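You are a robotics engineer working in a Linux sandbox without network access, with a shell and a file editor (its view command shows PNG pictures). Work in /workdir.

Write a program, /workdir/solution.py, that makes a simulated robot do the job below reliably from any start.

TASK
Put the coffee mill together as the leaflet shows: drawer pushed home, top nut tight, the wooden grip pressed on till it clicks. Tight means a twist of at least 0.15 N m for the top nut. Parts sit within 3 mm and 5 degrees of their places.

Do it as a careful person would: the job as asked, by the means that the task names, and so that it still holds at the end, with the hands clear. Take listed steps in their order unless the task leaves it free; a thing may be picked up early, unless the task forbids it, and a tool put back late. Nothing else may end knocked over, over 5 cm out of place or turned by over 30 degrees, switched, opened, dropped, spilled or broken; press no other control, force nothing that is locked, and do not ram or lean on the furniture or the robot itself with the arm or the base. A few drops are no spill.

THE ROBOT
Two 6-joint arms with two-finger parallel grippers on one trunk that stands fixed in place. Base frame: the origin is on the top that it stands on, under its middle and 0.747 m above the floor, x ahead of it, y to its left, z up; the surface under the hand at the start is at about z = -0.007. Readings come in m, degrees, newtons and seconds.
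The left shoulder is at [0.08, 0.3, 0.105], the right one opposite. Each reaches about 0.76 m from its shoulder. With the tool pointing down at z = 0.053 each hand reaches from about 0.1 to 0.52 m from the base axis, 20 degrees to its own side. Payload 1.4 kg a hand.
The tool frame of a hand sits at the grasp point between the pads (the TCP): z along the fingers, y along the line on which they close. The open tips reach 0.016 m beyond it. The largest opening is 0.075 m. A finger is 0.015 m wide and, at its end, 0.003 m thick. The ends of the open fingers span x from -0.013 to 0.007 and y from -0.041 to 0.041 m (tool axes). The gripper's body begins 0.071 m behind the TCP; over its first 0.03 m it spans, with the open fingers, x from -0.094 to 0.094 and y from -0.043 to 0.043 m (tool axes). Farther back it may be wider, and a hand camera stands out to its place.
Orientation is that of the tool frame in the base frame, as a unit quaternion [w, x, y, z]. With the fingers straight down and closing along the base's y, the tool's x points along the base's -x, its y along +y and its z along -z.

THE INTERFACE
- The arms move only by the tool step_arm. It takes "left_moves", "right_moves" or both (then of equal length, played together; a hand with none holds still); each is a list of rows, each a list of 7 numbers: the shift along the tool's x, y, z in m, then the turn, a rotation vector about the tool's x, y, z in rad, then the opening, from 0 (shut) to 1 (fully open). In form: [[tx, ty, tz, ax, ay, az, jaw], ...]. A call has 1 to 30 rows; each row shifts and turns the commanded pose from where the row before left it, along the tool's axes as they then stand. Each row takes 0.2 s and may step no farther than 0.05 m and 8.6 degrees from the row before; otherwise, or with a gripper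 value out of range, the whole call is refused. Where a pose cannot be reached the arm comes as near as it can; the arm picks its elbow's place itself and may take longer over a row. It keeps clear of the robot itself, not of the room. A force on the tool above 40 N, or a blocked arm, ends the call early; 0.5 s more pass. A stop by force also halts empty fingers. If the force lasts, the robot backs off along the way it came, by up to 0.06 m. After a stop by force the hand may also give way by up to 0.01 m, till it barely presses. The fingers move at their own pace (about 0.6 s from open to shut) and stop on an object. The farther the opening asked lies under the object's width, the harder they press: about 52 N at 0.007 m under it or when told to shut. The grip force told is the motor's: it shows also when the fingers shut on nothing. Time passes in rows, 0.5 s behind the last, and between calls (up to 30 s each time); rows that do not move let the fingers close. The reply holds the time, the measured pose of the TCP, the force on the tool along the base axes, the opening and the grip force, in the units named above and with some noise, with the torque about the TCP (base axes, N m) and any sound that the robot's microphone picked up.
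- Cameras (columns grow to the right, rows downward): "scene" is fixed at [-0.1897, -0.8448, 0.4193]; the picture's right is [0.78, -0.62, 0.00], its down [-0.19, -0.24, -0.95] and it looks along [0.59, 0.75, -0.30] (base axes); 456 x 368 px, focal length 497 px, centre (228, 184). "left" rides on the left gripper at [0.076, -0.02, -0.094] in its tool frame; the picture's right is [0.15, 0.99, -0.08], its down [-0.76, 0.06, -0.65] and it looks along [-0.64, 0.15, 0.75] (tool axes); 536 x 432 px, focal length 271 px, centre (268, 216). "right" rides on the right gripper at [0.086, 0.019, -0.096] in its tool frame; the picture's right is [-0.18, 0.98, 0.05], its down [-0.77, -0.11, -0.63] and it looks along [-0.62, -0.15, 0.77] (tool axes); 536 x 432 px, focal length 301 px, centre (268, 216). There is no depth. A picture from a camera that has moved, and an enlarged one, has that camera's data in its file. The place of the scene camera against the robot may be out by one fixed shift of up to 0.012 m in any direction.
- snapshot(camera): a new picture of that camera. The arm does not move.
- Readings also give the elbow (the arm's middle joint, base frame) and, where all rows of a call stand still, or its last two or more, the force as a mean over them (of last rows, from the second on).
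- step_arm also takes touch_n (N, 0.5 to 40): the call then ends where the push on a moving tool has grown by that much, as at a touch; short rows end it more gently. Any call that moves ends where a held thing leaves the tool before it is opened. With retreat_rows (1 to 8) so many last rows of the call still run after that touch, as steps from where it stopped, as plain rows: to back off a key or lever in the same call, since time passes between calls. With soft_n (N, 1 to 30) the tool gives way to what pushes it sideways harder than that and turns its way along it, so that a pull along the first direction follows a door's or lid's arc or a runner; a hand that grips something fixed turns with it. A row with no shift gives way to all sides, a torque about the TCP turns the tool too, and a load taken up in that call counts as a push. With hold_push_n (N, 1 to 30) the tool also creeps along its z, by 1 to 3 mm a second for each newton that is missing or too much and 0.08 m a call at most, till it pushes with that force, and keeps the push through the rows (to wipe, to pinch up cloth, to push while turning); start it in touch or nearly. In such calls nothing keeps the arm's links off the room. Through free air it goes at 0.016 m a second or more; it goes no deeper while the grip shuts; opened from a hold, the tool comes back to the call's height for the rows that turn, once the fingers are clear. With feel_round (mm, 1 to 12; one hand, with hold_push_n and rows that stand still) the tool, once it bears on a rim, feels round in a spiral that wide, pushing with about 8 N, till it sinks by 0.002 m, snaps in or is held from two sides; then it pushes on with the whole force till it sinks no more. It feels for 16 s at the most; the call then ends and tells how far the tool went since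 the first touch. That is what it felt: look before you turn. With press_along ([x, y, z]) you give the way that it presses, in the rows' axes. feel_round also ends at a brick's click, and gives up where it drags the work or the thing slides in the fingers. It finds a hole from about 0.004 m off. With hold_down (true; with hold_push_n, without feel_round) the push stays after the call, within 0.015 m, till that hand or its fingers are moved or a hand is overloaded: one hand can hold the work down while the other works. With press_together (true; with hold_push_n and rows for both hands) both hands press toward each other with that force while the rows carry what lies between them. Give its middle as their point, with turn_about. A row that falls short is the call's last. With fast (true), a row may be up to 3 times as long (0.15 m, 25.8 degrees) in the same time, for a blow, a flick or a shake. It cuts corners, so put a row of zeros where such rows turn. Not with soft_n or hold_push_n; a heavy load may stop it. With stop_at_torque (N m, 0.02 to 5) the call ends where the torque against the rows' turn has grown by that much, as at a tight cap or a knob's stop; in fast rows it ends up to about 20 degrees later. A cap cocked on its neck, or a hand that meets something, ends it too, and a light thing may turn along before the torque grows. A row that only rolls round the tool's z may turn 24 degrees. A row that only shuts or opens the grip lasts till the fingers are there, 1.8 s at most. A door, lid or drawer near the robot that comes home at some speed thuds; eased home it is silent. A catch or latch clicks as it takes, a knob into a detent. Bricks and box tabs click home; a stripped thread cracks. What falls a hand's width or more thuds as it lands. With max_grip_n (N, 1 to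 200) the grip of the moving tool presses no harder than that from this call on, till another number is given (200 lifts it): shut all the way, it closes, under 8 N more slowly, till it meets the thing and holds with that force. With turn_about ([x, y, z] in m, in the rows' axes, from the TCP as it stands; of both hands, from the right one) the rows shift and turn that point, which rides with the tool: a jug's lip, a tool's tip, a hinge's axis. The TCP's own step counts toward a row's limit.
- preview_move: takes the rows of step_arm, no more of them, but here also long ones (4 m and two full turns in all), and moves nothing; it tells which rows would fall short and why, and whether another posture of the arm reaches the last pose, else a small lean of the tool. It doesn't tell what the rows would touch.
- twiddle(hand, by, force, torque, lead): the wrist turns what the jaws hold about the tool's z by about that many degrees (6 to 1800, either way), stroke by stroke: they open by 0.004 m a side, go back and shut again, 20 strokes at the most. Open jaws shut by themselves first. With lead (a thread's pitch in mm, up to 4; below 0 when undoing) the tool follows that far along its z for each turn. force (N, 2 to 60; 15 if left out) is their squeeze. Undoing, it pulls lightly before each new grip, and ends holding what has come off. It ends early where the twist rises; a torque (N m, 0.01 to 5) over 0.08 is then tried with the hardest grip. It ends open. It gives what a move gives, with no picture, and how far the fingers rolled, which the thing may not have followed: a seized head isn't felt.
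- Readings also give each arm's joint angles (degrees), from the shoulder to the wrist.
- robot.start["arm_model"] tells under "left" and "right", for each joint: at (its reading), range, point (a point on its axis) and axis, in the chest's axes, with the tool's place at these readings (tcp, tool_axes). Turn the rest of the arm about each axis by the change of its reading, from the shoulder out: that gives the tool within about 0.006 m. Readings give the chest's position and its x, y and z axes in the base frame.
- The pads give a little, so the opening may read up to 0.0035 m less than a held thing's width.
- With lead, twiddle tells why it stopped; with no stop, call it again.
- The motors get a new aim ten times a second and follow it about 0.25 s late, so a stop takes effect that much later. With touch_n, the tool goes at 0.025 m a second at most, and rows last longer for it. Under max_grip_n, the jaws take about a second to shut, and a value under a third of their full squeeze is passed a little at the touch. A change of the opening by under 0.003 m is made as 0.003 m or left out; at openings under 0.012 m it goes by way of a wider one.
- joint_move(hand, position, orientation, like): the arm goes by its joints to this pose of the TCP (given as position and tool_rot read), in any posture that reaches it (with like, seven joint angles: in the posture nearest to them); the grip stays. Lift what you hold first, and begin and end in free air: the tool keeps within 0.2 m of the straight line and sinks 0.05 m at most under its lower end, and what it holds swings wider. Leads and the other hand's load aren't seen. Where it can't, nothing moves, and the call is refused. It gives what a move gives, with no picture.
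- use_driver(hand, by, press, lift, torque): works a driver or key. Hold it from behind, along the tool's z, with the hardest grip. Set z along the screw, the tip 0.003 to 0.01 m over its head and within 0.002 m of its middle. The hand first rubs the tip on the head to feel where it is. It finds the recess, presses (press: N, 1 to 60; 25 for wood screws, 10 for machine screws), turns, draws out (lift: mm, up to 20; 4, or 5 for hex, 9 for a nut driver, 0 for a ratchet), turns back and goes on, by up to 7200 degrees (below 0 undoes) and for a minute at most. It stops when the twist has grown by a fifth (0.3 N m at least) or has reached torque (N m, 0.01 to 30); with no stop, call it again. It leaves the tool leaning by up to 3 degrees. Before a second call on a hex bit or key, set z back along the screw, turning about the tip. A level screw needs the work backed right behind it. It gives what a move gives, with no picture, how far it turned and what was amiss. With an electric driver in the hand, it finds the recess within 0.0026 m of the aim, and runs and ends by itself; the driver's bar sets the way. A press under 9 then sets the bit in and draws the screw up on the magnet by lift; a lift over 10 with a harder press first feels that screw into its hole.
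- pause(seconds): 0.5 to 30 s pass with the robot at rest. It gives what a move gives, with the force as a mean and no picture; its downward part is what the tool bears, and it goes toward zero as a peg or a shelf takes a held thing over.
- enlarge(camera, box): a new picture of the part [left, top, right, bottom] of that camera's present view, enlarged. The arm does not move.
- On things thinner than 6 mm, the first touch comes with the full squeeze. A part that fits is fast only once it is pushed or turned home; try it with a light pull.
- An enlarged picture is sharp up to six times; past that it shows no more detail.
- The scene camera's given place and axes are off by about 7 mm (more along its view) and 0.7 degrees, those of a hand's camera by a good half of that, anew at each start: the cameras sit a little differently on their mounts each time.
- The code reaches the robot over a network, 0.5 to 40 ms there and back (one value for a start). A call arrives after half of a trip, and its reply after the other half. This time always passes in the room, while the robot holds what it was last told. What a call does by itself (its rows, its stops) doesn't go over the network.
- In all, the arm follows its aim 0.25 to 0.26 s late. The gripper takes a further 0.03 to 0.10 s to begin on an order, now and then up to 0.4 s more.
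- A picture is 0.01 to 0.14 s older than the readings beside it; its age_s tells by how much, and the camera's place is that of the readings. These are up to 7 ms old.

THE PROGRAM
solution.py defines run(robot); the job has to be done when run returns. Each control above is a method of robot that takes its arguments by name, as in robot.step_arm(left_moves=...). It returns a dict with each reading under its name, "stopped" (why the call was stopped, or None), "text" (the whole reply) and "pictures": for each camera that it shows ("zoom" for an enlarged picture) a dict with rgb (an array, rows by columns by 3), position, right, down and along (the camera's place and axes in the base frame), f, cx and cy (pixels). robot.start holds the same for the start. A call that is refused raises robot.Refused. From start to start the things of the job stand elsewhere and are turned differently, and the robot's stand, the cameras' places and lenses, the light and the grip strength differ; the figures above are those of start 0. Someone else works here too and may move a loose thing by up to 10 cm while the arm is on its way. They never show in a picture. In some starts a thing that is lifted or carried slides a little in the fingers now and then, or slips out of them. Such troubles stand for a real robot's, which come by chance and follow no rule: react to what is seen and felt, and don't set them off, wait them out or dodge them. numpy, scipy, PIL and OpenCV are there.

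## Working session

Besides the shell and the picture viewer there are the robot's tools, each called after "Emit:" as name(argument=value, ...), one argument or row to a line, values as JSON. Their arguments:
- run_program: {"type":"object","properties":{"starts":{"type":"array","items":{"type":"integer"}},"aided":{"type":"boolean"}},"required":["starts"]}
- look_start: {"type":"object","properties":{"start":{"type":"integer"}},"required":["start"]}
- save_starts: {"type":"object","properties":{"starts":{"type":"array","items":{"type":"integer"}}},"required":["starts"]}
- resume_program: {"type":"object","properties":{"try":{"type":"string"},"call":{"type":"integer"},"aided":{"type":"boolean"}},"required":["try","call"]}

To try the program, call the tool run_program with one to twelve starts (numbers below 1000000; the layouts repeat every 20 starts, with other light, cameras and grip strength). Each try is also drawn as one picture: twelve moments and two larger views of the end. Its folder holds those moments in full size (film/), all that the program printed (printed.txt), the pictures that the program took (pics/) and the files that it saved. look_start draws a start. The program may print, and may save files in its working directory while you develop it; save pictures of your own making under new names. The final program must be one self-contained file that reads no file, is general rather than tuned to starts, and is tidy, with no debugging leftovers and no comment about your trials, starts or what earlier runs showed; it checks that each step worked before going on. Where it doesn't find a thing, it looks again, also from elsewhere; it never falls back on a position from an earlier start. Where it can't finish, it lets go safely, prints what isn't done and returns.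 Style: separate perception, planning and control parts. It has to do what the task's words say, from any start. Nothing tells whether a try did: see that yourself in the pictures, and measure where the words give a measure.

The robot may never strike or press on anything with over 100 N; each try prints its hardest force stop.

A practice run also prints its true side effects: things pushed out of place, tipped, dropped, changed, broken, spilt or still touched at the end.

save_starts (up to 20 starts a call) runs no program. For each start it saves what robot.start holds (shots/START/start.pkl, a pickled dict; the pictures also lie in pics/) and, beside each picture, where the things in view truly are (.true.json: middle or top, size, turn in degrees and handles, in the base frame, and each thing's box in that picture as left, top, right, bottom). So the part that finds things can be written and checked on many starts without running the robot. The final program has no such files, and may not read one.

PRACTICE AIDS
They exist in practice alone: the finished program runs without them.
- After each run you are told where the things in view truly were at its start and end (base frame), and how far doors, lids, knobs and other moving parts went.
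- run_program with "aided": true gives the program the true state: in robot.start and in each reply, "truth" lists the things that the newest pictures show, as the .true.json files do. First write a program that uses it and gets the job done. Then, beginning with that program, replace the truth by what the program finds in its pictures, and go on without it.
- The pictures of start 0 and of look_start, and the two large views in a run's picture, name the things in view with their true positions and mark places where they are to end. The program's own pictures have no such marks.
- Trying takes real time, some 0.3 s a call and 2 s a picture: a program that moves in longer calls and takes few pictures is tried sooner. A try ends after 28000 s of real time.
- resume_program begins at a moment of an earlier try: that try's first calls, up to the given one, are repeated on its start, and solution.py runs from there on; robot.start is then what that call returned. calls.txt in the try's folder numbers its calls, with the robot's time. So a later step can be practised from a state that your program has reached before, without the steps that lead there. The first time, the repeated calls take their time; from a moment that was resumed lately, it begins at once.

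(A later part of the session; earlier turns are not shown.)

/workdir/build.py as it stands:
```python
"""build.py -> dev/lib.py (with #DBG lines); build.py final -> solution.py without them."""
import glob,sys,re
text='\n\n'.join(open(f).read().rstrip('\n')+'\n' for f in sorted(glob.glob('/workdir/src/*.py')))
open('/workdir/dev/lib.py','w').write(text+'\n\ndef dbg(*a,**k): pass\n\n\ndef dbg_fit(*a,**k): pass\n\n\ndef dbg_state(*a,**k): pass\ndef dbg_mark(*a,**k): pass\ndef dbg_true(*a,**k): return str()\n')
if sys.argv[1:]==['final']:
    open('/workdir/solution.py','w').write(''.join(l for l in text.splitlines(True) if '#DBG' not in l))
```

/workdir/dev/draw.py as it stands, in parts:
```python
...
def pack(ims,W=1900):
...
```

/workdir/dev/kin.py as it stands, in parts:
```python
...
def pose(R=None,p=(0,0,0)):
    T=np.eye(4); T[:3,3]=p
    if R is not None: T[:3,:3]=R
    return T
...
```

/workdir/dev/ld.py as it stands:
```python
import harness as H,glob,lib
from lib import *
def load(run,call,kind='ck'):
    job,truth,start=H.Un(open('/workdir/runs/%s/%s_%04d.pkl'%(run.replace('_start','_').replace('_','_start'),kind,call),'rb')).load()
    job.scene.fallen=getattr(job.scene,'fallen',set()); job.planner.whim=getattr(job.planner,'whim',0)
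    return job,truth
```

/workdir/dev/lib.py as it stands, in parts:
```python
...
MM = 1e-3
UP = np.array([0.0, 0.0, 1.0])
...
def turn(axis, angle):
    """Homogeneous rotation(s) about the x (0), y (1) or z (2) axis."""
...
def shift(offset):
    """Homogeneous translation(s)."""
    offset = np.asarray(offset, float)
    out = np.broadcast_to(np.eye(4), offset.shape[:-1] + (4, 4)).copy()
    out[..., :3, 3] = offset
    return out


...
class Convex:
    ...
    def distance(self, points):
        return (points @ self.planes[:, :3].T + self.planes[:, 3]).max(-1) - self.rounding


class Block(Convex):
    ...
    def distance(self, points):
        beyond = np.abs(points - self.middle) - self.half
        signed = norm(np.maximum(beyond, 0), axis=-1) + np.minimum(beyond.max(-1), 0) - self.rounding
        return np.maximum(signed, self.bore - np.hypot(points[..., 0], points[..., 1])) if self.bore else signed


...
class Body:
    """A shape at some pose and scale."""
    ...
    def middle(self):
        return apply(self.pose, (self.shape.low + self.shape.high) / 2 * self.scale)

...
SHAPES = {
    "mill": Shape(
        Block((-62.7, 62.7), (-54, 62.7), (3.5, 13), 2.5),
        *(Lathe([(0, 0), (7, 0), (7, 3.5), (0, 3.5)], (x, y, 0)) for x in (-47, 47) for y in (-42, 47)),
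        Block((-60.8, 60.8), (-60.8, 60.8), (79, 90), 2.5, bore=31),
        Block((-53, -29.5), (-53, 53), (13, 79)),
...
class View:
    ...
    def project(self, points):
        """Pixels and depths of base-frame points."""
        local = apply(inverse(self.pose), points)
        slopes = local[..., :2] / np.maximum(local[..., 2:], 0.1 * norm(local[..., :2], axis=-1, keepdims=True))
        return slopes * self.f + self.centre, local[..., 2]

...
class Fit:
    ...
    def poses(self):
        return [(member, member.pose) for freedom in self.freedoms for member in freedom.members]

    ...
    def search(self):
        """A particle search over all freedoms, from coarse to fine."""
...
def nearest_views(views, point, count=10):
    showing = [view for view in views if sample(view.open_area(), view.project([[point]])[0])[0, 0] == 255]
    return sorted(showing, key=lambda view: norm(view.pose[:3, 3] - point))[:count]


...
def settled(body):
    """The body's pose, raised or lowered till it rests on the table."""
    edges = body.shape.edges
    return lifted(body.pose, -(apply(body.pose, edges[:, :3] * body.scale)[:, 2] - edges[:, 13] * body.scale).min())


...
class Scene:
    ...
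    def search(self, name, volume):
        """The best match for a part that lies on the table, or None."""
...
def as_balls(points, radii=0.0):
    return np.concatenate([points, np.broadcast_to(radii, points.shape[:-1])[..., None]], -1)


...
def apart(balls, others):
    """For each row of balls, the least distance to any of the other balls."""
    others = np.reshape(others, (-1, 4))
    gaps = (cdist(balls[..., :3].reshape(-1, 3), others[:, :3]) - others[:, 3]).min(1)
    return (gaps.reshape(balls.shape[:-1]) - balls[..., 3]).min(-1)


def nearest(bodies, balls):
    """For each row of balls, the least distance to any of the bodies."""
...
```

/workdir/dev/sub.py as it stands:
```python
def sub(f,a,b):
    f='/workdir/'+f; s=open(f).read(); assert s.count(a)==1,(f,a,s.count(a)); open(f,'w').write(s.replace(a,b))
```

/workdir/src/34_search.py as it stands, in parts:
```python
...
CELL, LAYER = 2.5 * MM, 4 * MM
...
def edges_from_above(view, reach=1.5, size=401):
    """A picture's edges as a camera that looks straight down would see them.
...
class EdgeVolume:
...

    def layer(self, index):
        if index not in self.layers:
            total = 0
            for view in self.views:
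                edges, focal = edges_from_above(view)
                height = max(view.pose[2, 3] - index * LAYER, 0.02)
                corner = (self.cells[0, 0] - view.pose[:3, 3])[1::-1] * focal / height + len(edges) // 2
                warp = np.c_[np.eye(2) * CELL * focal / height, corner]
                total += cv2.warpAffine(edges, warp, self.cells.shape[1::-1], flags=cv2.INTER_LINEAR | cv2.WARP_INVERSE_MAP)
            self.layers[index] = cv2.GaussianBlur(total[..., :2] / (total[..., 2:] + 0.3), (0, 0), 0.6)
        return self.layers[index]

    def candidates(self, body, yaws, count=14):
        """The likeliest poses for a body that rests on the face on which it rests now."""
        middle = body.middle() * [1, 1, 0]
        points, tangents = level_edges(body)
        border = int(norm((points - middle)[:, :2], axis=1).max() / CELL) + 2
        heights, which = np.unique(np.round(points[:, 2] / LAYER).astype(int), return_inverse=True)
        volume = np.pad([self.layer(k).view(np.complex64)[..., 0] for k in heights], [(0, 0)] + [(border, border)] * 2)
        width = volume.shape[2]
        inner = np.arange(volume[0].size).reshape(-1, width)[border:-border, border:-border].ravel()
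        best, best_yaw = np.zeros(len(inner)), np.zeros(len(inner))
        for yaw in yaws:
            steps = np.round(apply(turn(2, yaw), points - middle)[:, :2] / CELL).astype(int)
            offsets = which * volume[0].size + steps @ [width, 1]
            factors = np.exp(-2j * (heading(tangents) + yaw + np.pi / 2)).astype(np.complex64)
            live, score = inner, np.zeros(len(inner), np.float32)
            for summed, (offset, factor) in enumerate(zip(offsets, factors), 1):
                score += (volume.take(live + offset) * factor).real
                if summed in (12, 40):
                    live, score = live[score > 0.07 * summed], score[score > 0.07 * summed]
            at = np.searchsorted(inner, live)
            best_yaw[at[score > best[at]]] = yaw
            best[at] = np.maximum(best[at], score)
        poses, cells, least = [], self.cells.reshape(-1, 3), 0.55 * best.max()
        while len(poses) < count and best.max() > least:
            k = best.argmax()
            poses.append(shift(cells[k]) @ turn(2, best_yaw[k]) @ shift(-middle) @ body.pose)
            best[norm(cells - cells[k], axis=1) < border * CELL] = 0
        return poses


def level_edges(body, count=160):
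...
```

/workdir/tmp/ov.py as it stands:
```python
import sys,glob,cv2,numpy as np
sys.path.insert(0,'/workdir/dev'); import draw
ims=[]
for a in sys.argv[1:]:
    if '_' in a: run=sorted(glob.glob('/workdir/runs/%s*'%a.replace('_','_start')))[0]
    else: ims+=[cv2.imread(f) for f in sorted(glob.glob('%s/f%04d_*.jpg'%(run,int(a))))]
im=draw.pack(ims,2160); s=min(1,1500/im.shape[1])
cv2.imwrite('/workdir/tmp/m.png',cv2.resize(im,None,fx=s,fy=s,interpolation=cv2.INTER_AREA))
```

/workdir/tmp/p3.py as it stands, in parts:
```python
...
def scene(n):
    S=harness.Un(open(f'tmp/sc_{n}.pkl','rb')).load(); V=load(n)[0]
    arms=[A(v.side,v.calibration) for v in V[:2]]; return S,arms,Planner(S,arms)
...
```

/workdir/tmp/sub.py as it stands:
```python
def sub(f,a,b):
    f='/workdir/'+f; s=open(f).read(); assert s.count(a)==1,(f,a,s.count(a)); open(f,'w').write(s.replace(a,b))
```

```bash
cd /workdir && ls runs/054_start134/*.pkl runs/054_start131/vol*.pkl | xargs -n1 basename | tr '\n' ' '; W=130 ./ev 054_134 560 680 'fit|tumbled' | grep -E "tumbled|f057[0-9]|f06" | cut -c1-60 | tr '\n' ';'; cat > tmp/a.py <<'EOF'
from ld import *
import draw,lib,sys
lib.dbg_fit=lambda *a,**k:None
lib.dbg=lambda *a,**k: print(*[np.round(x,2) if not isinstance(x,(str,type(None))) else x for x in a]) if a[0]=='search' or a[-1]>.36 else None
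ims=[]
for run,call in (('054_134',565),('054_131',635)):
    job,truth=load(run,call,'vol'); vol=job.volume; t=truth['ring burr']; print(t)
    job.scene.search('ring',vol)
    c=np.array(t['centre'])+job.parts['mill'].middle()-truth['mill body']['centre']; print(c)
    for v in nearest_views(vol.views,c,6):
        p=v.project(c[None])[0][0].astype(int); im=np.pad(v.rgb,((50,50),(50,50),(0,0)))[p[1]:p[1]+100,p[0]:p[0]+100]
        ims.append(cv2.resize(im,None,fx=2.5,fy=2.5,interpolation=cv2.INTER_CUBIC))
cv2.imwrite('tmp/m.png',draw.pack(ims,1500)[...,::-1])
EOF
./py tmp/a.py
```

```text
vol_0114.pkl vol_0118.pkl vol_0145.pkl vol_0149.pkl vol_0217.pkl vol_0221.pkl vol_0301.pkl vol_0453.pkl vol_0457.pkl vol_0484.pkl vol_0488.pkl vol_0590.pkl vol_0594.pkl vol_0635.pkl vol_0639.pkl vol_0731.pkl vol_0735.pkl vol_0754.pkl vol_0759.pkl vol_0852.pkl vol_0857.pkl vol_0876.pkl vol_0968.pkl vol_0972.pkl vol_0991.pkl vol_0996.pkl vol_1089.pkl vol_1093.pkl vol_1187.pkl ck_0072.pkl ck_0094.pkl ck_0194.pkl ck_0388.pkl ck_0406.pkl ck_0428.pkl ck_0522.pkl ck_0544.pkl ck_0574.pkl ck_0576.pkl ck_0670.pkl ck_0672.pkl ck_0674.pkl vol_0113.pkl vol_0117.pkl vol_0217.pkl vol_0309.pkl vol_0313.pkl vol_0447.pkl vol_0451.pkl vol_0565.pkl vol_0569.pkl vol_0670.pkl vol_0768.pkl 569 tumbled ring 46.08 .45 .76;569 tumbled ring .00 None .00;569 tumbled ring 90.00 None .00;569 tumbled ring 90.00 None .00;569 tumbled ring 90.00 None .00;569 tumbled ring 90.00 None .00;569 tumbled ring 90.00 None .00;569 tumbled ring 90.00 None .00;569 tumbled ring 90.00 None .00;569 tumbled ring 90.00 None .00;569 tumbled ring 180.00 None .00;574 fit f0574_84_ring ring .48 | [4.2 1.7 .3 -3.9 -5.4 -2.5];670 fit f0670_85_hopper hopper .79 | [2.8 .2 -1.4 0 0 0] [-.;670 fit f0670_86_lid lid .88 | [.3 -.2 .3 0 0 0] [-.1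 -.2 -.;670 fit f0670_87_crank crank .73 | [0 -.2 0 0 0 0] [-.3 -.1 ;670 fit f0670_88_collar collar .69 | [7.5 9.4 -2.5 0 0 0] [-;670 fit f0670_89_holder holder .92 | [.8 -.7 .1 0 0 -.1] [.3;670 fit f0670_90_grip grip .91 | [.5 -.4 -.2 0 0 -.1] [-.1 .;670 fit f0670_91_nut nut .60 | [.4 -.1 -2.1 .3 .5 2.] [-.1 -;670 fit f0670_92_ring ring .38 | [1.6 -6.8 -2.4 -.3 8.3 -2.7;{'name': 'ring burr', 'centre': [0.328, -0.127, 0.017], 'size': [0.055, 0.041, 0.021], 'yaw': 87.0, 'tilt': 90, 'foot_top_z': [-0.016, 0.049]}
candidate ring [348.2  14.3  20.4] 100.68 0.42 0.38
candidate ring [498.2 -50.6  20.4] 39.5 0.42 0.38
candidate ring [503.2 -18.1  20.4] 39.19 0.57 0.53
search ring 0.5 [502.6 -18.2  21.   39.2]
[ 0.3 -0.1  0. ]
{'name': 'ring burr', 'centre': [0.31, -0.13, 0.016], 'size': [0.054, 0.041, 0.021], 'yaw': -150.0, 'tilt': 90, 'foot_top_z': [-0.017, 0.05]}
candidate ring [201.4  99.2  20.2] 88.97 0.55 0.47
search ring 0.44 [201.8  97.3  19.3  89. ]
[ 0.3 -0.1  0. ]
```

View /workdir/tmp/m.png

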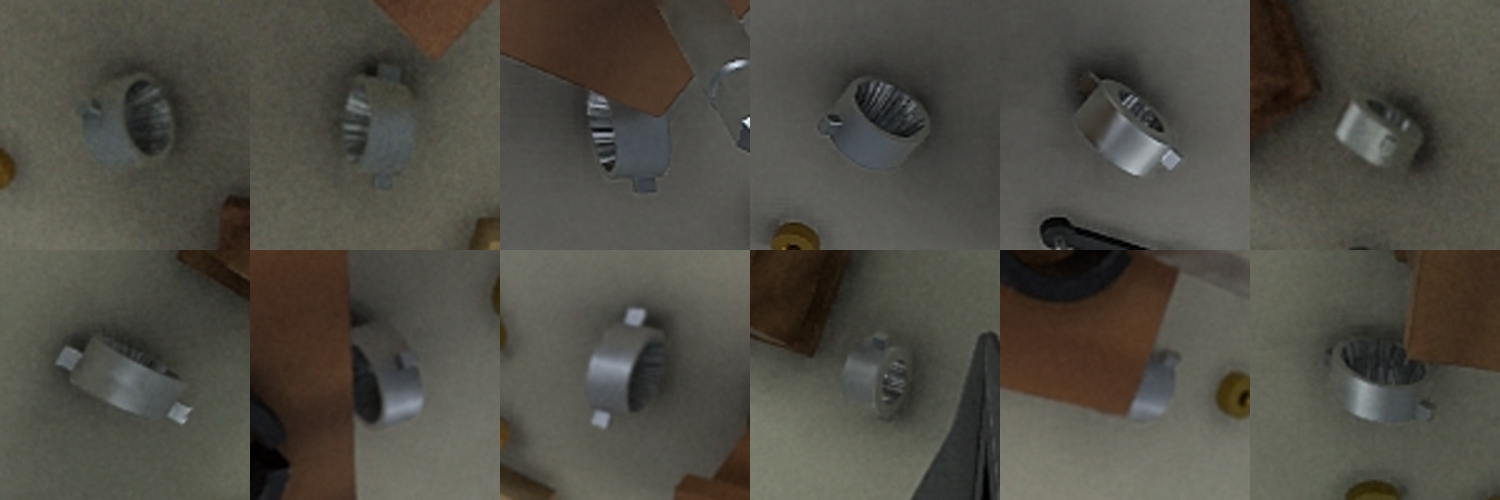

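```bash
cd /workdir && cat src/36_room.py; for s in 132; do echo == $s; W=150 ./ev 054_$s 72 | grep -vE " (MARK|out|gate|site|placed) " | sed 's/; the commanded.*//' | grep -v "TEXT stopped" | grep -v "^72 search" | grep -v "TROUBLE dropped"; done
```

```text
# ---------------------------------------------------------------------------
# Perception: everything but the mill's parts
# ---------------------------------------------------------------------------

def disc(radius):
    steps = np.arange(-int(radius), int(radius) + 1)
    return np.hypot(*np.meshgrid(steps, steps)) <= radius


def boards(points):
    """Points that fill each flat, upright thing on which many of the given points lie."""
    points = points[points[:, 2] > 0.05]
    labels = connected_components(cdist(points, points) < 0.06, directed=False)[1]
    filled = [np.zeros((0, 3))]
    for label in np.flatnonzero(np.bincount(labels) >= 25):
        group = points[labels == label]
        for tolerance in (30 * MM, 12 * MM, 6 * MM):
            middle = group.mean(0)
            normal = np.linalg.svd(group - middle, full_matrices=False)[2][2]
            off = np.abs((group - middle) @ normal)
            group = group[off <= max(tolerance, np.median(off))]
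        if np.median(off) < 3 * MM and abs(normal[2]) < 0.8:
            level = unit(np.cross(normal, UP))
            axes = np.array([level, np.cross(level, normal)])
            flat = (group - middle) @ axes.T
            area = np.array([flat.min(0) - [0.02, 0.08], flat.max(0) + 0.02])
            filled.append(middle + ground_cells(area, 4 * MM)[..., :2].reshape(-1, 2) @ axes)
    return np.vstack(filled)


class Room:
    """Where the table is bare, and how high things may stand elsewhere."""
    CELL = 5 * MM

    def __init__(self, views, points, parts):
        self.cells = ground_cells(WORK_AREA, self.CELL)
        strengths = []
        for view in views:
            mask, pixels = view.open_area(), view.project(self.cells)[0]
            for body in parts:
                view.blank(mask, body.skin(), 4)
            steep = norm(self.cells - view.pose[:3, 3], axis=-1) < 2.6 * view.pose[2, 3]
            strength = np.sqrt(sample(gradients(view), pixels)[..., ::2].sum(-1))
            strengths.append(np.where(steep & (sample(mask, pixels) == 255), strength, np.inf))
        rank = (0.35 * np.isfinite(strengths).sum(0, keepdims=True)).astype(int)
        self.busy = np.take_along_axis(np.sort(strengths, axis=0), rank, 0)[0] > 4
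        self.table = np.zeros_like(self.busy)
        points = points[np.min([body.distance(points) for body in parts], axis=0) > 20 * MM]
        self.points = np.vstack([points[(cdist(points, points) < 0.04).sum(1) > 3], boards(points)])
        self.admit(parts)

    def admit(self, parts):
        """Takes the ground under some parts for bare table, and works out the maps."""
        for body in parts:
            self.table |= self.footprint(body.skin())
        from_parts = ndimage.distance_transform_edt(~self.table) * self.CELL
        busy = self.busy & (from_parts > 14 * MM)
        solid = ndimage.binary_opening(ndimage.binary_closing(busy, disc(2.5)), disc(2.3))
        busy &= solid | (from_parts > 35 * MM)  # thin streaks beside a part are its shadow
        labels = ndimage.label(busy, np.ones((3, 3)))[0]
        busy &= np.bincount(labels.ravel())[labels] > 8
        labels = ndimage.label(~(busy | ndimage.binary_closing(busy, disc(2.5))) | self.table)[0]
        bare = np.isin(labels, labels[self.table])
        inside = ndimage.distance_transform_edt(~bare) * self.CELL
        self.heights = np.where(bare, 0, np.clip(1.4 * (inside - 15 * MM), 20 * MM, 0.25))
        rows, columns, _ = self.index(self.points).round().astype(int)
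        within = (rows >= 0) & (rows < bare.shape[0]) & (columns >= 0) & (columns < bare.shape[1])
        np.maximum.at(self.heights, (rows[within], columns[within]), self.points[within, 2])
        feet = [base[:3, 3] + [0, 0.1 * SIDES[side], 0] for side, base in ARM_BASES.items()]
        surely_table = self.footprint(np.vstack([self.cells[self.table], feet]))
        self.space = np.minimum(ndimage.distance_transform_edt(self.heights < 8 * MM),
                                16 - ndimage.distance_transform_edt(~surely_table) + ndimage.distance_transform_edt(surely_table)) * self.CELL
        free = np.arange(0, 0.45, self.CELL) >= self.heights[..., None] - 2 * MM
        self.field = (ndimage.distance_transform_edt(free) * self.CELL).astype(np.float32) - 2 * MM

    def index(self, points):
        return np.moveaxis((points - self.cells[0, 0]) / self.CELL, -1, 0)

    def footprint(self, points):
        hull = cv2.convexHull(self.index(points)[1::-1].T.round().astype(np.int32))
        return cv2.fillConvexPoly(np.zeros(self.busy.shape, np.uint8), hull, 1) > 0

    def distance(self, points):
        return ndimage.map_coordinates(self.field, self.index(points), order=1, mode="nearest")

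    def bare(self, spots):
        """How far the table is bare all round each spot."""
        return ndimage.map_coordinates(self.space, self.index(spots)[:2], order=1)
== 132
73 take lid left 2.38
92 TEXT dropped lid [374.9 123.3 29.7]
111 search lid .87 [369.9 112.2 11.7 .2]
116 take lid left 2.39
144 take collar right 2.47
164 TEXT dropped collar [159.1 -71. 28.]
185 search collar .78 [193.6 -14.4 5.5 2.3]
191 take mill right .86
216 take drawer left 2.91
233 TEXT dropped drawer [156.8 115.6 30.5]
253 search drawer .81 [141.6 59.2 18.5 .2]
350 take drawer left 3.31
378 take drawer left .55
461 take shaft right .00
478 TEXT heard: thud
478 TEXT dropped shaft [347.8 -124.2 150]
498 search shaft .53 [325.2 -3.7 44.3 126.5]
594 search shaft .40 None
594 TROUBLE can't find the shaft
612 search shaft .46 [397.2 -109.8 9.8 95.5]
618 take shaft right 4.81
643 TROUBLE the shaft doesn't show in the hand as it should
675 search shaft .56 [229.8 -323.2 10.3 95.2]
771 search lid .87 [321.4 164.1 11.5 .1]
777 TROUBLE the mill has shifted
781 take shaft right .35
827 seat shaft [.7 1.1 .2] TRUE shaft c=[211.4 -5.7 77.] yaw 106 tilt 0 z [6. 149.]
833 take ring right 2.75
851 TEXT dropped ring [359.1 -111.6 193.9]
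871 search ring .42 [546.9 -255.9 11.7 2.1]
876 take ring right 11.54
912 take ring right 2.50
952 seat ring [.7 .4 2.2] TRUE ring c=[346.9 -17.9 10] yaw 41 tilt 0 z [0 21.]
961 take hopper left .17
975 TEXT dropped hopper [381.6 137.8 193.9]
996 search hopper .61 [360.6 183.7 46.1 59.9]
1001 take hopper left .17
1011 TROUBLE the hopper has shifted
1015 take hopper left .41
1019 TROUBLE the hopper has shifted
1116 take hopper left .66
1154 seat hopper [1. .4 .2] TRUE hopper c=[-297.2 .6 31.] yaw 73 tilt 0 z [0 62.]
1160 take lid left .41
1165 TROUBLE the lid has shifted
1170 take lid left .40
1200 seat lid [.7 4.9 .7] TRUE lid c=[-181.7 -10.4 11.] yaw -144 tilt 0 z [0 22.]
1205 seat lid [1.4 5.6 .4] TRUE lid c=[-181.7 -10.4 11.] yaw -144 tilt 0 z [0 22.]
1211 seat lid [.9 4.9 1.2] TRUE lid c=[-181.7 -10.4 11.] yaw -144 tilt 0 z [0 22.]
1215 TROUBLE the lid doesn't sit right
1221 take lid right .51
1260 seat lid [1.8 5.2 .9] TRUE lid c=[-181.7 -10.4 11.] yaw -144 tilt 0 z [0 22.]
1267 seat lid [2. 4.8 1.4] TRUE lid c=[-181.7 -10.4 11.] yaw -144 tilt 0 z [0 22.]
1275 seat lid [1. 4.4 1.1] TRUE lid c=[-181.7 -10.4 11.] yaw -144 tilt 0 z [0 22.]
1283 take collar left 1.18
1285 TROUBLE an arm was stopped short
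1290 take collar left 1.28
1303 MOVED mill body [.395, -.044, .053] [.298, -.004, .053] -92.00 -180.00
1329 seat collar [1.3 -.1 1.] TRUE collar c=[-2. -1. 177.] yaw -178 tilt 179 z [171. 182.]
1338 flats 59.83 TRUE shaft c=[-1. 0 132.] yaw -120 tilt 0 z [60 204.]
1339 take crank right .47
1356 TEXT dropped crank [304.3 -60.3 217.5]
1376 search crank .42 None
1468 search crank .74 [193.5 -262.6 14.5 .8]
1476 flats 57.71 TRUE shaft c=[-1. 0 132.] yaw -120 tilt 0 z [60 204.]
1479 take crank right 1.02
1509 seat crank [.1 .2 .8] TRUE crank c=[21. 32. 196.] yaw 56 tilt 1 z [181. 211.]
1515 take nut right .33
1532 TEXT dropped nut [332.7 -68.1 176.3]
1551 search nut .86 [331.8 -128.5 9.9 1.4]
1557 take nut right .33
1597 seat nut [1.5 -.9 1.] TRUE nut c=[1. 0 209.] yaw -37 tilt 1 z [199. 218.]
```

```bash
cd /workdir && grep "short by" runs/054_start132/log.txt | cut -c1-250; ls runs/054_start132 | grep -E '^f(01[45]|129|13[0-3]).*collar' | tr '\n' ' '; ./py tmp/ov.py 054_132 $(ls runs/054_start132 | grep -E '^f(015|129).*collar' | cut -c2-5 | sort -u | sed -n '1p;3,4p') 1199 1210 054_133 288 293 305; W=170 ./ev 054_133 268 310 'fit|gap|down'
```

```text
1285 2028s TEXT left hand out of reach, approached as far as the arm can: row 3 (row 3: the arm can't take that pose from this posture; short by 0.015 m and 5.0 degrees)
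f0149_11_collar.jpg f0155_12_collar.jpg f1295_176_collar.jpg f1301_177_collar.jpg f1305_178_collar.jpg f1308_179_collar_mill.jpg f1311_180_collar_mill.jpg f1328_181_collar_mill.jpg f1333_182_collar_mill.jpg 268 search shaft .47 [416. -58.8 10.8 95.4]
272 fit f0272_33_shaft shaft .55 | [0 -.2 -.7 .2 -.5 -.1] [0 .2 .5 .1 0 0]
273 take shaft right 6.69
276 fit f0276_34_shaft shaft .62 | [-.4 -.5 .6 -.4 .4 -.4]
281 fit f0281_35_shaft shaft .60 | [.4 .6 1. .2 -.1 .3]
291 gap 8.40 9.53
293 fit f0293_36_shaft shaft .11 | [-.2 1.4 0 -.2 .2 .8]
293 TROUBLE the shaft doesn't show in the hand as it should
293 MARK put the shaft on
297 fit f0297_37_mill mill .81 | [1.4 -.9 .2 0 0 -.3]
300 fit f0300_38_shaft_mill shaft .35 mill .77 drawer .00 | [.5 0 -.1 .8 7.8 .1] [.1 -.4 1.1 0 0 .2] [0 -1. .5 -.2 .1 0]
305 fit f0305_39_shaft_mill shaft .33 mill .82 drawer .00 | [.7 1.9 .3 10.5 3. 1.5] [-.1 1.2 -1.4 0 0 .1] [-.2 .2 -.4 -.1 .1 0]
305 TROUBLE the shaft doesn't show in the hand as it should
305 MARK put the shaft on
```

View /workdir/tmp/m.png

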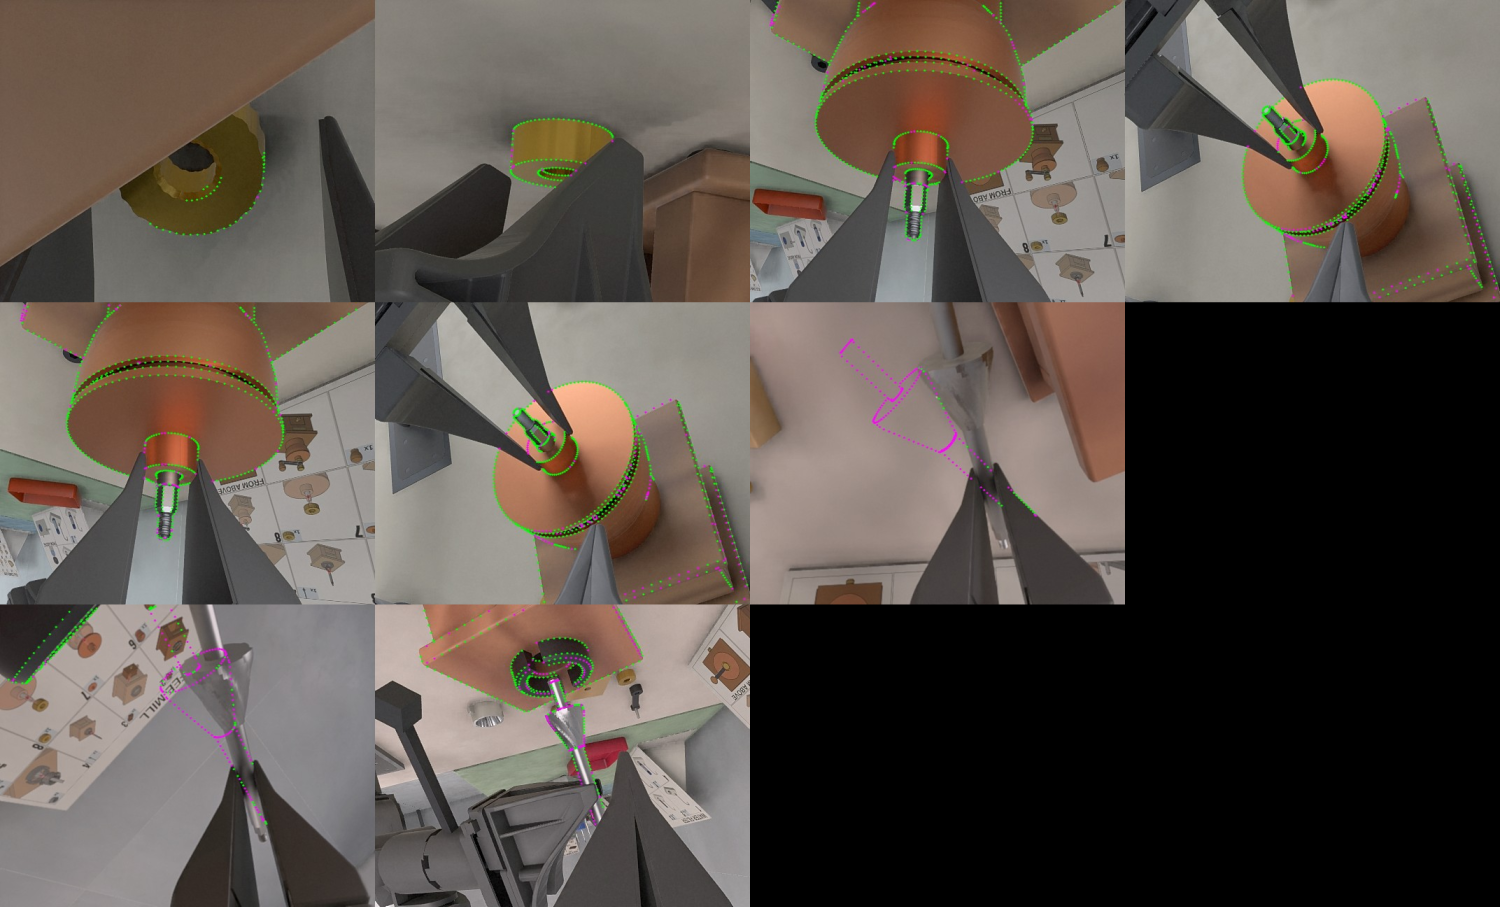

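```bash
cd /workdir && cat > tmp/a.py <<'EOF'
import cv2,glob,numpy as np,draw
ims=[cv2.imread(glob.glob('runs/054_start132/f%04d*'%n)[0])[:, :536] for n in (155,1305,1311)]
cv2.imwrite('tmp/m.png',np.hstack(ims))
EOF
./py tmp/a.py; awk '$1>=1194 && $1<=1216 || $1>=1254 && $1<=1286' runs/054_start132/log.txt | grep -vE "pulse|trim|learn" | sed -E 's/  +/ /g; s/TRUE.*//' | cut -c1-170
```

```text
1194 1929s l at [288.4 0.4 228.3] miss [-0.4 0.4 1.4] dq [-0. -0.3 0.1 -0.1 0. 0. ] 0+0000 F [-1.7 1.9 -0.2] gap 21.5
1194 1929s gate [ 0.5 -0.5 -4.5] 
1195 1931s l at [286.5 3.1 210.3] miss [-0.7 0.2 -1.9] dq [0.4 0.3 0. 0.3 1. 0. ] +-+-+0 F [ 4. -4.8 2.8] gap 21.5
1195 1931s down [-1.2 0.2 30.1]
1196 1933s l at [287.2 3.5 191.9] miss [ 0. 0.7 -2.4] dq [ 0.1 0.2 0.2 0.1 -0. -0. ] --+--0 F [ 3.6 -3. 2.8] gap 21.5
1196 1933s down [-0.1 0.9 11.7]
1197 1935s l at [286.9 3.4 184.6] miss [-0.3 0.6 8.7] dq [ 0. -0.9 -0.7 0.4 0. 0. ] 0-+-00 F [ 3.9 -2.5 5.5] gap 21.5
1197 1935s down [0.1 0.1 4.5]
1199 1935s fit f1199_160_lid_mill lid 0.87 mill 0.72 drawer 0.00 shaft 0.79 ring 0.07 hopper 0.79 | [-0. -0.1 0. 1.5 0.5 0. ] [-0.6 0.3 -0.4 0. 0. 0.1] [ 0. 0. -0.3 -0.1 
1200 1936s l at [287.1 3.3 184.5] miss [ 0.2 -0.1 -0. ] dq [ 0. 0. -0. -0. -0. 0.1] 000000 F [-0.2 0.5 -1.1] gap 21.5
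1200 1936s seat lid [0.7 4.9 0.7] 
1201 1937s l at [286.2 3. 187.4] miss [-0.3 -0.5 -0.1] dq [ 0.2 0.2 -0.3 0.2 0.6 -0.2] +--0+- F [-1. -0.8 -4.4] gap 21.5
1202 1938s l at [285.6 3.4 184.6] miss [-0.9 -0. 10. ] dq [ 0. -0.9 -0.9 0.5 0.2 0.2] --+--+ F [ 3.3 -2.4 6.6] gap 21.5
1202 1938s down [-0.5 -0.6 5.1]
1204 1938s fit f1204_161_lid_mill lid 0.86 mill 0.68 drawer 0.00 shaft 0.78 ring 0.09 hopper 0.81 | [0. 0. 0. 0.7 0.6 0. ] [ 0.3 0.4 -0.3 0. 0. -0.2] [-0.1 -0.1 -0.1 0.1 
1205 1940s l at [285.5 3.3 184.8] miss [-0.1 -0.2 0.1] dq [ 0. -0. -0. -0. 0.1 -0. ] 000000 F [ 0.1 -0.3 -0.7] gap 21.5
1205 1940s seat lid [1.4 5.6 0.4] 
1206 1941s l at [287.8 4.3 188.1] miss [1.1 0.4 0.2] dq [ 0.2 0.1 -0.1 0. 0.1 0.5] 0+-+0+ F [-5.1 3.3 -5.6] gap 21.5
1208 1943s l at [286.1 4.2 184.7] miss [-0.6 0.3 10.5] dq [-0.1 -1.3 -0.5 0.1 -0.2 0.2] --+-0+ F [ 2.9 -2.3 6.2] gap 21.5
1208 1943s down [ 0. -0.2 5.6]
1210 1943s fit f1210_162_lid_mill lid 0.88 mill 0.66 drawer 0.00 shaft 0.76 ring 0.06 hopper 0.83 | [-0. -0.1 0. 0.8 0.2 0. ] [-0.4 -0.1 0.2 0. 0. 0.3] [ 0.1 0. -0. -0.1 
1211 1944s l at [286.5 3.7 184.2] miss [ 0.4 -0.5 -0.5] dq [ 0. 0.1 0.1 -0.2 -0. -0. ] 000000 F [ 0.1 -0.4 -0.1] gap 21.5
1211 1944s seat lid [0.9 4.9 1.2] 
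1212 1945s l at [286.8 4.1 184.2] miss [0.3 0.4 0. ] dq [ 0.1 -0. 0. -0. 0. 0. ] 000000 F [ 1.3 -1.5 2.1] gap 21.5
1213 1946s l at [287. 4.4 184.2] miss [ 0.2 0.3 -0.1] dq [ 0.1 0. -0. 0. 0.1 0. ] 000000 F [-0.7 1.5 -0.7] gap 35.5
1215 1946s fit f1215_163_lid_mill lid 0.83 mill 0.85 drawer 0.00 shaft 0.73 ring 0.00 hopper 0.74 | [-0.5 0.4 -2.2 4.2 -0.6 0. ] [ 0.7 0.4 -0.2 0. 0. 0.2] [ 0. -0. 0.1 -0
1215 1946s placed lid [0.7 2.8 4.3] 
1215 1946s TROUBLE the lid doesn't sit right
1215 1946s MARK put the lid on
1216 1948s l at [287.1 4.4 184.2] miss [0.1 0. 0. ] dq [ 0. 0. -0. -0. -0. 0.] 000000 F [-1. 0.3 -1.4] gap 35.5
1254 1988s r at [290.3 -2.7 221.3] miss [ 0.9 0.9 -4.1] dq [-0. 0.6 0.1 -0. -0. 0. ] 0+0000 F [-5.5 -3.5 -6. ] gap 22.2
1254 1988s gate [ 1.4 1.4 -10.2] 
1255 1989s r at [289.8 -4.2 204. ] miss [ 2.1 -0.4 -1.1] dq [-0.1 0.8 -0.9 0.8 0.5 0.2] +-+-++ F [4.9 3.7 3.1] gap 22.2
1255 1989s down [ 2. -0.8 25.2]
1256 1991s r at [289.1 -3.1 185.6] miss [ 1.4 0.7 -2.4] dq [-0.1 0.8 -0.6 0.4 -0. -0.1] 0-+--0 F [3.7 4.3 3.2] gap 22.2
1256 1991s down [1.2 0.5 6.8]
1257 1992s r at [289. -3.5 184. ] miss [ 1.3 0.3 10.3] dq [-0.1 -0.3 -1.7 1.1 0. -0.1] 0-+-00 F [1.2 1.4 6.4] gap 22.2
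1257 1992s down [1.6 0.6 5.4]
1259 1992s fit f1259_170_lid_mill lid 0.86 mill 0.66 drawer 0.00 shaft 0.71 ring 0.09 hopper 0.87 | [-0. -0. -0. -0. -0. 0.] [-0.1 0.1 0.3 0. 0. 0.1] [ 0.2 0.2 -0.2 -0.5 
1260 1994s r at [289.1 -3.6 184.2] miss [ 0.1 -0.1 0.1] dq [-0. -0. -0. -0. -0. -0.] 000000 F [-2.2 -3.1 -1.9] gap 22.2
1260 1994s seat lid [1.8 5.2 0.9] 
1261 1995s r at [288.8 -3.3 187.7] miss [1.1 0.4 0.5] dq [-0.1 0.2 -0.3 0.1 -0. -0. ] 0+-+00 F [-3.5 -4.9 -6.2] gap 22.2
1264 1998s r at [288.8 -3.7 183.8] miss [1.1 0.1 9.7] dq [-0.1 -0.5 -1.3 0.7 0.2 0. ] +-+-++ F [2.2 2.4 6. ] gap 22.2
1264 1998s down [1.5 0.4 4.8]
1266 1998s fit f1266_171_lid_mill lid 0.85 mill 0.69 drawer 0.00 shaft 0.76 ring 0.00 hopper 0.88 | [-0. -0. 0. 0.3 -0.1 0. ] [-0.1 -0.1 0. 0. 0. -0. ] [ 0. 0. -0. -0.1 0
1267 1999s r at [288.9 -3.5 183.8] miss [ 0.1 0.1 -0. ] dq [ 0. 0. -0. -0. 0. -0.] 000000 F [-1.5 -2.4 -1.7] gap 22.2
1267 1999s seat lid [2. 4.8 1.4] 
1268 2000s r at [288.5 -2.7 188. ] miss [0.9 1. 1. ] dq [-0. 0.4 -0.6 0.3 -0.1 0. ] 0+-+00 F [-3.3 -5. -5. ] gap 22.2
1272 2005s r at [288.6 -3.5 184.1] miss [ 1. 0.2 10. ] dq [-0.1 -0.3 -1.6 1. 0. 0.2] 0-+-0- F [1.3 3. 5.8] gap 22.2
1272 2005s down [1.2 0.6 5. ]
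1274 2005s fit f1274_172_lid_mill lid 0.86 mill 0.67 drawer 0.00 shaft 0.73 ring 0.00 hopper 0.87 | [ 0. -0. -0. 0.2 -0.1 0. ] [0.2 0.3 0.2 0. 0. 0.1] [-0.1 -0.1 -0. 0.1 
1275 2006s r at [288.4 -3.4 183.7] miss [-0.2 0.1 -0.3] dq [ 0. 0. 0. -0. -0.1 0. ] 000000 F [-2.7 -1.6 -2.4] gap 22.2
1275 2006s seat lid [1. 4.4 1.1] 
1276 2007s r at [288.6 -3.6 183.5] miss [ 0.2 -0.2 -0.2] dq [-0. 0. -0. 0. 0. 0.1] 000000 F [-3.3 -2.8 -2.1] gap 22.2
1277 2008s r at [288.5 -3.6 183.5] miss [-0.1 0. -0. ] dq [ 0. -0. 0. 0. -0. 0.] 000000 F [-3. -1.8 -3.8] gap 36.3
1279 2008s fit f1279_173_lid_mill lid 0.85 mill 0.69 drawer 0.00 shaft 0.66 ring 0.00 hopper 0.79 | [-0.9 -0.7 -4.4 -0.8 0.4 0. ] [-0.3 -0.2 -1. 0. 0. 0.2] [-0. -0.1 0.2 
1279 2008s placed lid [ 0.6 -0.2 0.1] 
1279 2008s MARK put the collar on
1279 2008s viewpoint -4.37
1280 2011s r at [292.1 -1.6 247.1] miss [3.7 2. 2.1] dq [-0.3 0.5 -0.8 -0.3 -0.1 -0.1] -+-+00 F [-4.8 -3.6 -5.1] gap 36.3
1281 2014s r at [ 307.5 -136.4 188.8] miss [ 2.3 -1. -0.8] dq [-0.2 0.5 -0.4 0.1 0.3 0.1] --++-- F [4.9 1.7 2.6] gap 0.0
1283 2014s fit f1283_174_mill mill 0.69 | [ 0.4 -1.1 0.5 0. 0. -0.8] [ 0.1 -0.7 -0.8 -0. 0. 0.1]
1283 2014s take collar left 1.18 [-76.8 19.1 108.1 53.8 -33.3 -92.2 -57.8 10.1 72. 71.8 -22. -38.3 -58. 7.1 85.7 61.2 -22.1 -38.5]
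1285 2028s TEXT left hand out of reach, approached as far as the arm can: row 3 (row 3: the arm can't take that pose from this posture; short by 0.015 m and 5.0 degrees)
1285 2028s TROUBLE an arm was stopped short
1285 2028s MARK put the collar on
1286 2029s l at [200.5 198.1 614.7] miss [-3.1 -5.2 -0.2] dq [ 1.4 0. -0. -0. 3.2 -1.8] 000000 F [ 0.4 -0.5 -2.8] gap 0.0
```

View /workdir/tmp/m.png

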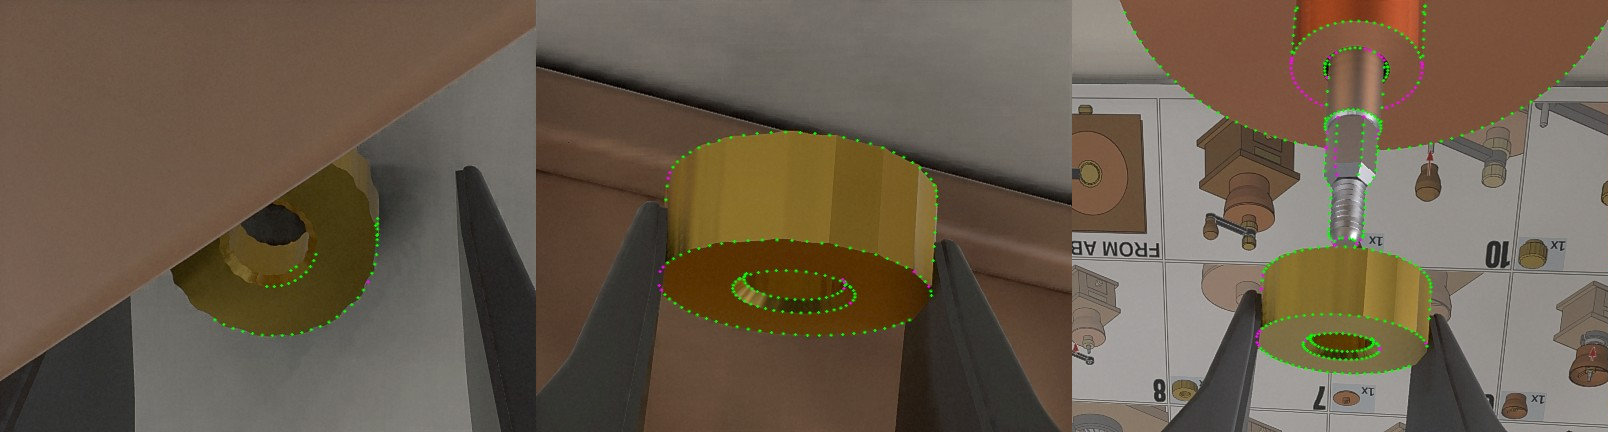

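```bash
cd /workdir && cat > tmp/seatstat.py <<'EOF'
import glob,re,collections,sys
S=collections.defaultdict(list)
for d in sorted(glob.glob('/workdir/runs/0*')):
    if int(d[14:17])<int(sys.argv[1]): continue
    try: L=open(d+'/log.txt').read().split('\n')
    except: continue
    s=collections.defaultdict(list)
    for l in L:
        w=l.replace('[',' ').replace(']',' ').split()
        if len(w)>5 and w[2]=='seat': s[w[3]].append('%.0f'%abs(float(w[5])))
        if len(w)>5 and w[2]=='placed' and abs(float(w[5]))>2.2 and w[3]!='nut': s[w[3]].append('P%.0f'%float(w[5]))
    for k,v in s.items(): S[k].append('.' if len(v)==1 else ' %s:'%d[14:].replace('start','')+','.join(v)+' ')
for k,v in S.items(): print(k,''.join(v))
EOF
python3 tmp/seatstat.py 38; grep -h "NUDGED\|MOVED" runs/0[45]*/log.txt | grep holder | cut -c1-120; awk '$1>=416 && $1<=433' runs/054_start131/log.txt | grep -vE "pulse|learn" | sed -E 's/  +/ /g; s/TRUE.*//' | cut -c1-200
```

```text
shaft .......................... 054_134:18,1 
ring .............. 046_121:11,15,1 ..... 051_127:11,13,10,12,11,11,7,11,1 . 051_130:10,13,10,14,11,13,0 .
hopper ......................
lid .. 038_3:4,0  038_4:5,0  041_110:3,5,5,4,5,4,5,4,5,5,4,5,5,5,4,5,5,5,5,5  043_113:6,1  043_114:4,0 ... 043_118:5,0  046_119:5,0 ... 046_124:5,0  054_132:5,6,5,P3,5,5,4 
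collar ................
crank ......................
nut ........................
grip  043_113:1,4,5 .. 043_118:5,4,5,5,6,3,3 . 046_119:16,0  046_121:15,0 .... 051_127:14,16,14,13,2  051_129:18,1  051_130:3,0 
195 248s NUDGED burr holder 3mm 0deg
227 332s NUDGED burr holder 3mm 0deg
260 338s NUDGED burr holder 3mm 0deg
213 278s NUDGED burr holder 3mm 0deg
238 331s NUDGED burr holder 3mm 0deg
433 661s MOVED burr holder [0.472, -0.125, 0.008] [0.478, -0.139, 0.008] -92.00 -70.00
416 644s fit f0416_57_mill mill 0.74 | [ 0.5 1.3 -0. 0. 0. 0. ]
416 644s take shaft right 0.15 [22.9 18.2 90.1 43. -2.8 -3.8 51.4 7.7 77.1 66.3 -5.6 -7.6 51.5 4.7 93.6 52.8 -5.5 -7.5]
417 649s r at [ 454.1 -128.6 175.2] miss [0.8 0.2 0. ] dq [-0. -0.3 0.5 -0.7 0.1 0.2] -+-+-- F [-7. -2.3 -5.2] gap 0.0
418 650s r at [ 453.8 -128.7 175.9] miss [-0.3 -0.1 0.7] dq [ 0. -0. -0.1 0.2 -0. -0.1] 000000 F [1.2 1. 0.5] gap 27.1
420 650s fit f0420_58_shaft_holder shaft 0.73 holder 0.86 | [ 1.1 -0.6 1.1 0. 0. -0.1] [-0.1 0. -0.3 0. -0.1 0. ] [ 0.2 -0.1 0.5 -0.1 -0.1 -0. ]
421 650s glance hopper left 0.66
421 650s glance ring left 0.44
422 650s glance crank right 0.73
422 650s trim 0 [ 0.2 -0.8 -4.9 -0.1 0.3 -0. ]
423 651s trim 1 [-0.7 0.2 0.8 0.7 -0.2 0.1]
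424 654s r at [ 453.2 -128. 114.9] miss [-0.8 1.5 -2.5] dq [ 0.1 0.8 -0.7 0.8 -0.3 -0.1] 0-+--0 F [6.2 4.6 2.6] gap 27.1
426 654s fit f0426_59_shaft_holder shaft 0.73 holder 0.87 | [-0. 0.9 0.2 0. 0. 0.3] [ 0.2 0. -0.4 0.1 0.1 0. ] [ 0.5 -0. 0.3 -0.1 -0.1 0.1]
426 654s trim 0 [ 1.4 -0.7 -0.6 0.2 -0.8 -0. ]
427 655s trim 1 [-1.6 -0. -0.8 0.4 0.1 0.3]
428 656s trim 2 [ 0.4 -0.2 0.1 0.4 -0.4 0.1]
429 657s r at [ 454.1 -128.4 114.3] miss [-0. 0.2 0.1] dq [ 0. -0. -0. -0. -0. -0.] 000000 F [-0.8 0.8 1. ] gap 8.4
429 657s gap 8.40 9.40
430 659s r at [ 455.6 -127.6 176.2] miss [1.5 0.7 1. ] dq [-0. -0.5 0.7 -1.1 -0. 0. ] 0+-+00 F [-7.8 -1.7 -5.6] gap 8.4
432 659s fit f0432_60_shaft shaft 0.72 | [ 0.2 -0.7 -0.4 -0.3 0. 0.9] [ 0.5 -0.3 -0. -0.1 -0. 0. ]
433 661s MOVED burr holder [0.472, -0.125, 0.008] [0.478, -0.139, 0.008] -92.00 -70.00
433 661s TEXT dropped shaft [335.7 -19. 135.2]
```

```bash
cd /workdir && cat > tmp/e.py <<'EOF'
from sub import sub
s='src/34_search.py'
sub(s,'''    def layer(self, index):
        if index not in self.layers:
            total = 0
            for view in self.views:
                edges, focal = edges_from_above(view)
                height = max(view.pose[2, 3] - index * LAYER, 0.02)
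                corner = (self.cells[0, 0] - view.pose[:3, 3])[1::-1] * focal / height + len(edges) // 2
                warp = np.c_[np.eye(2) * CELL * focal / height, corner]
                total += cv2.warpAffine(edges, warp, self.cells.shape[1::-1], flags=cv2.INTER_LINEAR | cv2.WARP_INVERSE_MAP)
            self.layers[index] = cv2.GaussianBlur(total[..., :2] / (total[..., 2:] + 0.3), (0, 0), 0.6)
        return self.layers[index]
''','''    def projected(self, view, height):
        edges, focal = edges_from_above(view)
        focal /= max(view.pose[2, 3] - height, 0.02)
        warp = np.c_[np.eye(2) * CELL * focal, (self.cells[0, 0] - view.pose[:3, 3])[1::-1] * focal + len(edges) // 2]
        return cv2.warpAffine(edges, warp, self.cells.shape[1::-1], flags=cv2.INTER_LINEAR | cv2.WARP_INVERSE_MAP)

    def layer(self, index):
        if index not in self.layers:
            total = sum(self.projected(view, index * LAYER) for view in self.views)
            self.layers[index] = cv2.GaussianBlur(total[..., :2] / (total[..., 2:] + 0.3), (0, 0), 0.6)
        return self.layers[index]

    def busy_spots(self, body, is_free, count=4):
        """The free spots around which all pictures show edges of any kind, as they would if the body lay there."""
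        height, total, weights = body.middle()[2], 0, 0.5
        for view in self.views:
            cosine, sine, weight = self.projected(view, height).transpose(2, 0, 1)
            edges, weight = (cv2.GaussianBlur(a, (0, 0), 0.6 * height / CELL) for a in (np.hypot(cosine, sine), weight))
            total, weights = total + weight * np.log1p(edges / (0.02 * weight + 1e-6)), weights + weight
        cells = self.cells.reshape(-1, 3)
        scores = (total / weights).ravel()
        scores[scores > 0.5 * scores.max()] *= is_free(cells[scores > 0.5 * scores.max()] + height * UP)
        return cells[peaks(scores, cells, height, count, 0.5 * (total / weights).max())]
''')
sub(s,'''        poses, cells, least = [], self.cells.reshape(-1, 3), 0.55 * best.max()
        while len(poses) < count and best.max() > least:
            k = best.argmax()
            poses.append(shift(cells[k]) @ turn(2, best_yaw[k]) @ shift(-middle) @ body.pose)
            best[norm(cells - cells[k], axis=1) < border * CELL] = 0
        return poses

''','''        cells = self.cells.reshape(-1, 3)
        return [shift(cells[k]) @ turn(2, best_yaw[k]) @ shift(-middle) @ body.pose
                for k in peaks(best, cells, border * CELL, count, 0.55 * best.max())]


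def peaks(scores, places, spacing, count, least):
    """The indices of the highest scores at places that lie apart."""
    chosen, scores = [], np.array(scores, float)
    while len(chosen) < count and scores.max(initial=0) > least:
        chosen.append(scores.argmax())
        scores[norm(places - places[chosen[-1]], axis=1) < spacing] = 0
    return chosen

''')
EOF
./py tmp/e.py; python3 build.py; cat > tmp/a.py <<'EOF'
from ld import *
import draw,lib,sys,time
ims=[]
for run,call,name,tn in (('054_134',565,'ring','ring burr'),('054_131',635,'ring','ring burr'),('054_131',731,'ring','ring burr'),('054_134',670,'ring','ring burr')):
    job,truth=load(run,call,'vol'); vol=job.volume; t=truth[tn]; sc=job.scene
    c=np.array(t['centre'])+job.parts['mill'].middle()-truth['mill body']['centre']; print(c/MM)
    m=Body(SHAPES[name],turn(0,np.pi/2)); m.pose=settled(m)
    others=[b for n,b in sc.parts.items() if n!=name]
    free=lambda p: (nearest(others,as_balls(p[:,None]))>.7*m.middle()[2])&(sc.room.distance(p)>.5*m.middle()[2])
    t0=time.time(); print((vol.busy_spots(m,free,6)[:,:2]/MM).tolist().__repr__()[:0],np.round(vol.busy_spots(m,free,6)[:,:2]/MM).astype(int).tolist(),time.time()-t0)
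EOF
./py tmp/a.py
```

```text
[ 317.  -127.4   22.3]
 [[313, -126], [318, -146], [318, -106], [343, -26], [333, -121], [416, -108]] 0.1962432861328125
[ 296.4 -130.6   20.4]
 [[236, -51], [349, -46], [424, -156], [276, -128], [354, 24], [216, -18]] 0.18863916397094727
[ 296.4 -130.6   20.4]
 [[178, 117], [198, 110], [588, -250], [585, -273], [580, -293], [423, -155]] 1.7137558460235596
[ 317.  -127.4   22.3]
 [[645, 252], [683, 242], [640, 230], [460, 410], [450, 430], [610, 200]] 1.5590615272521973
```

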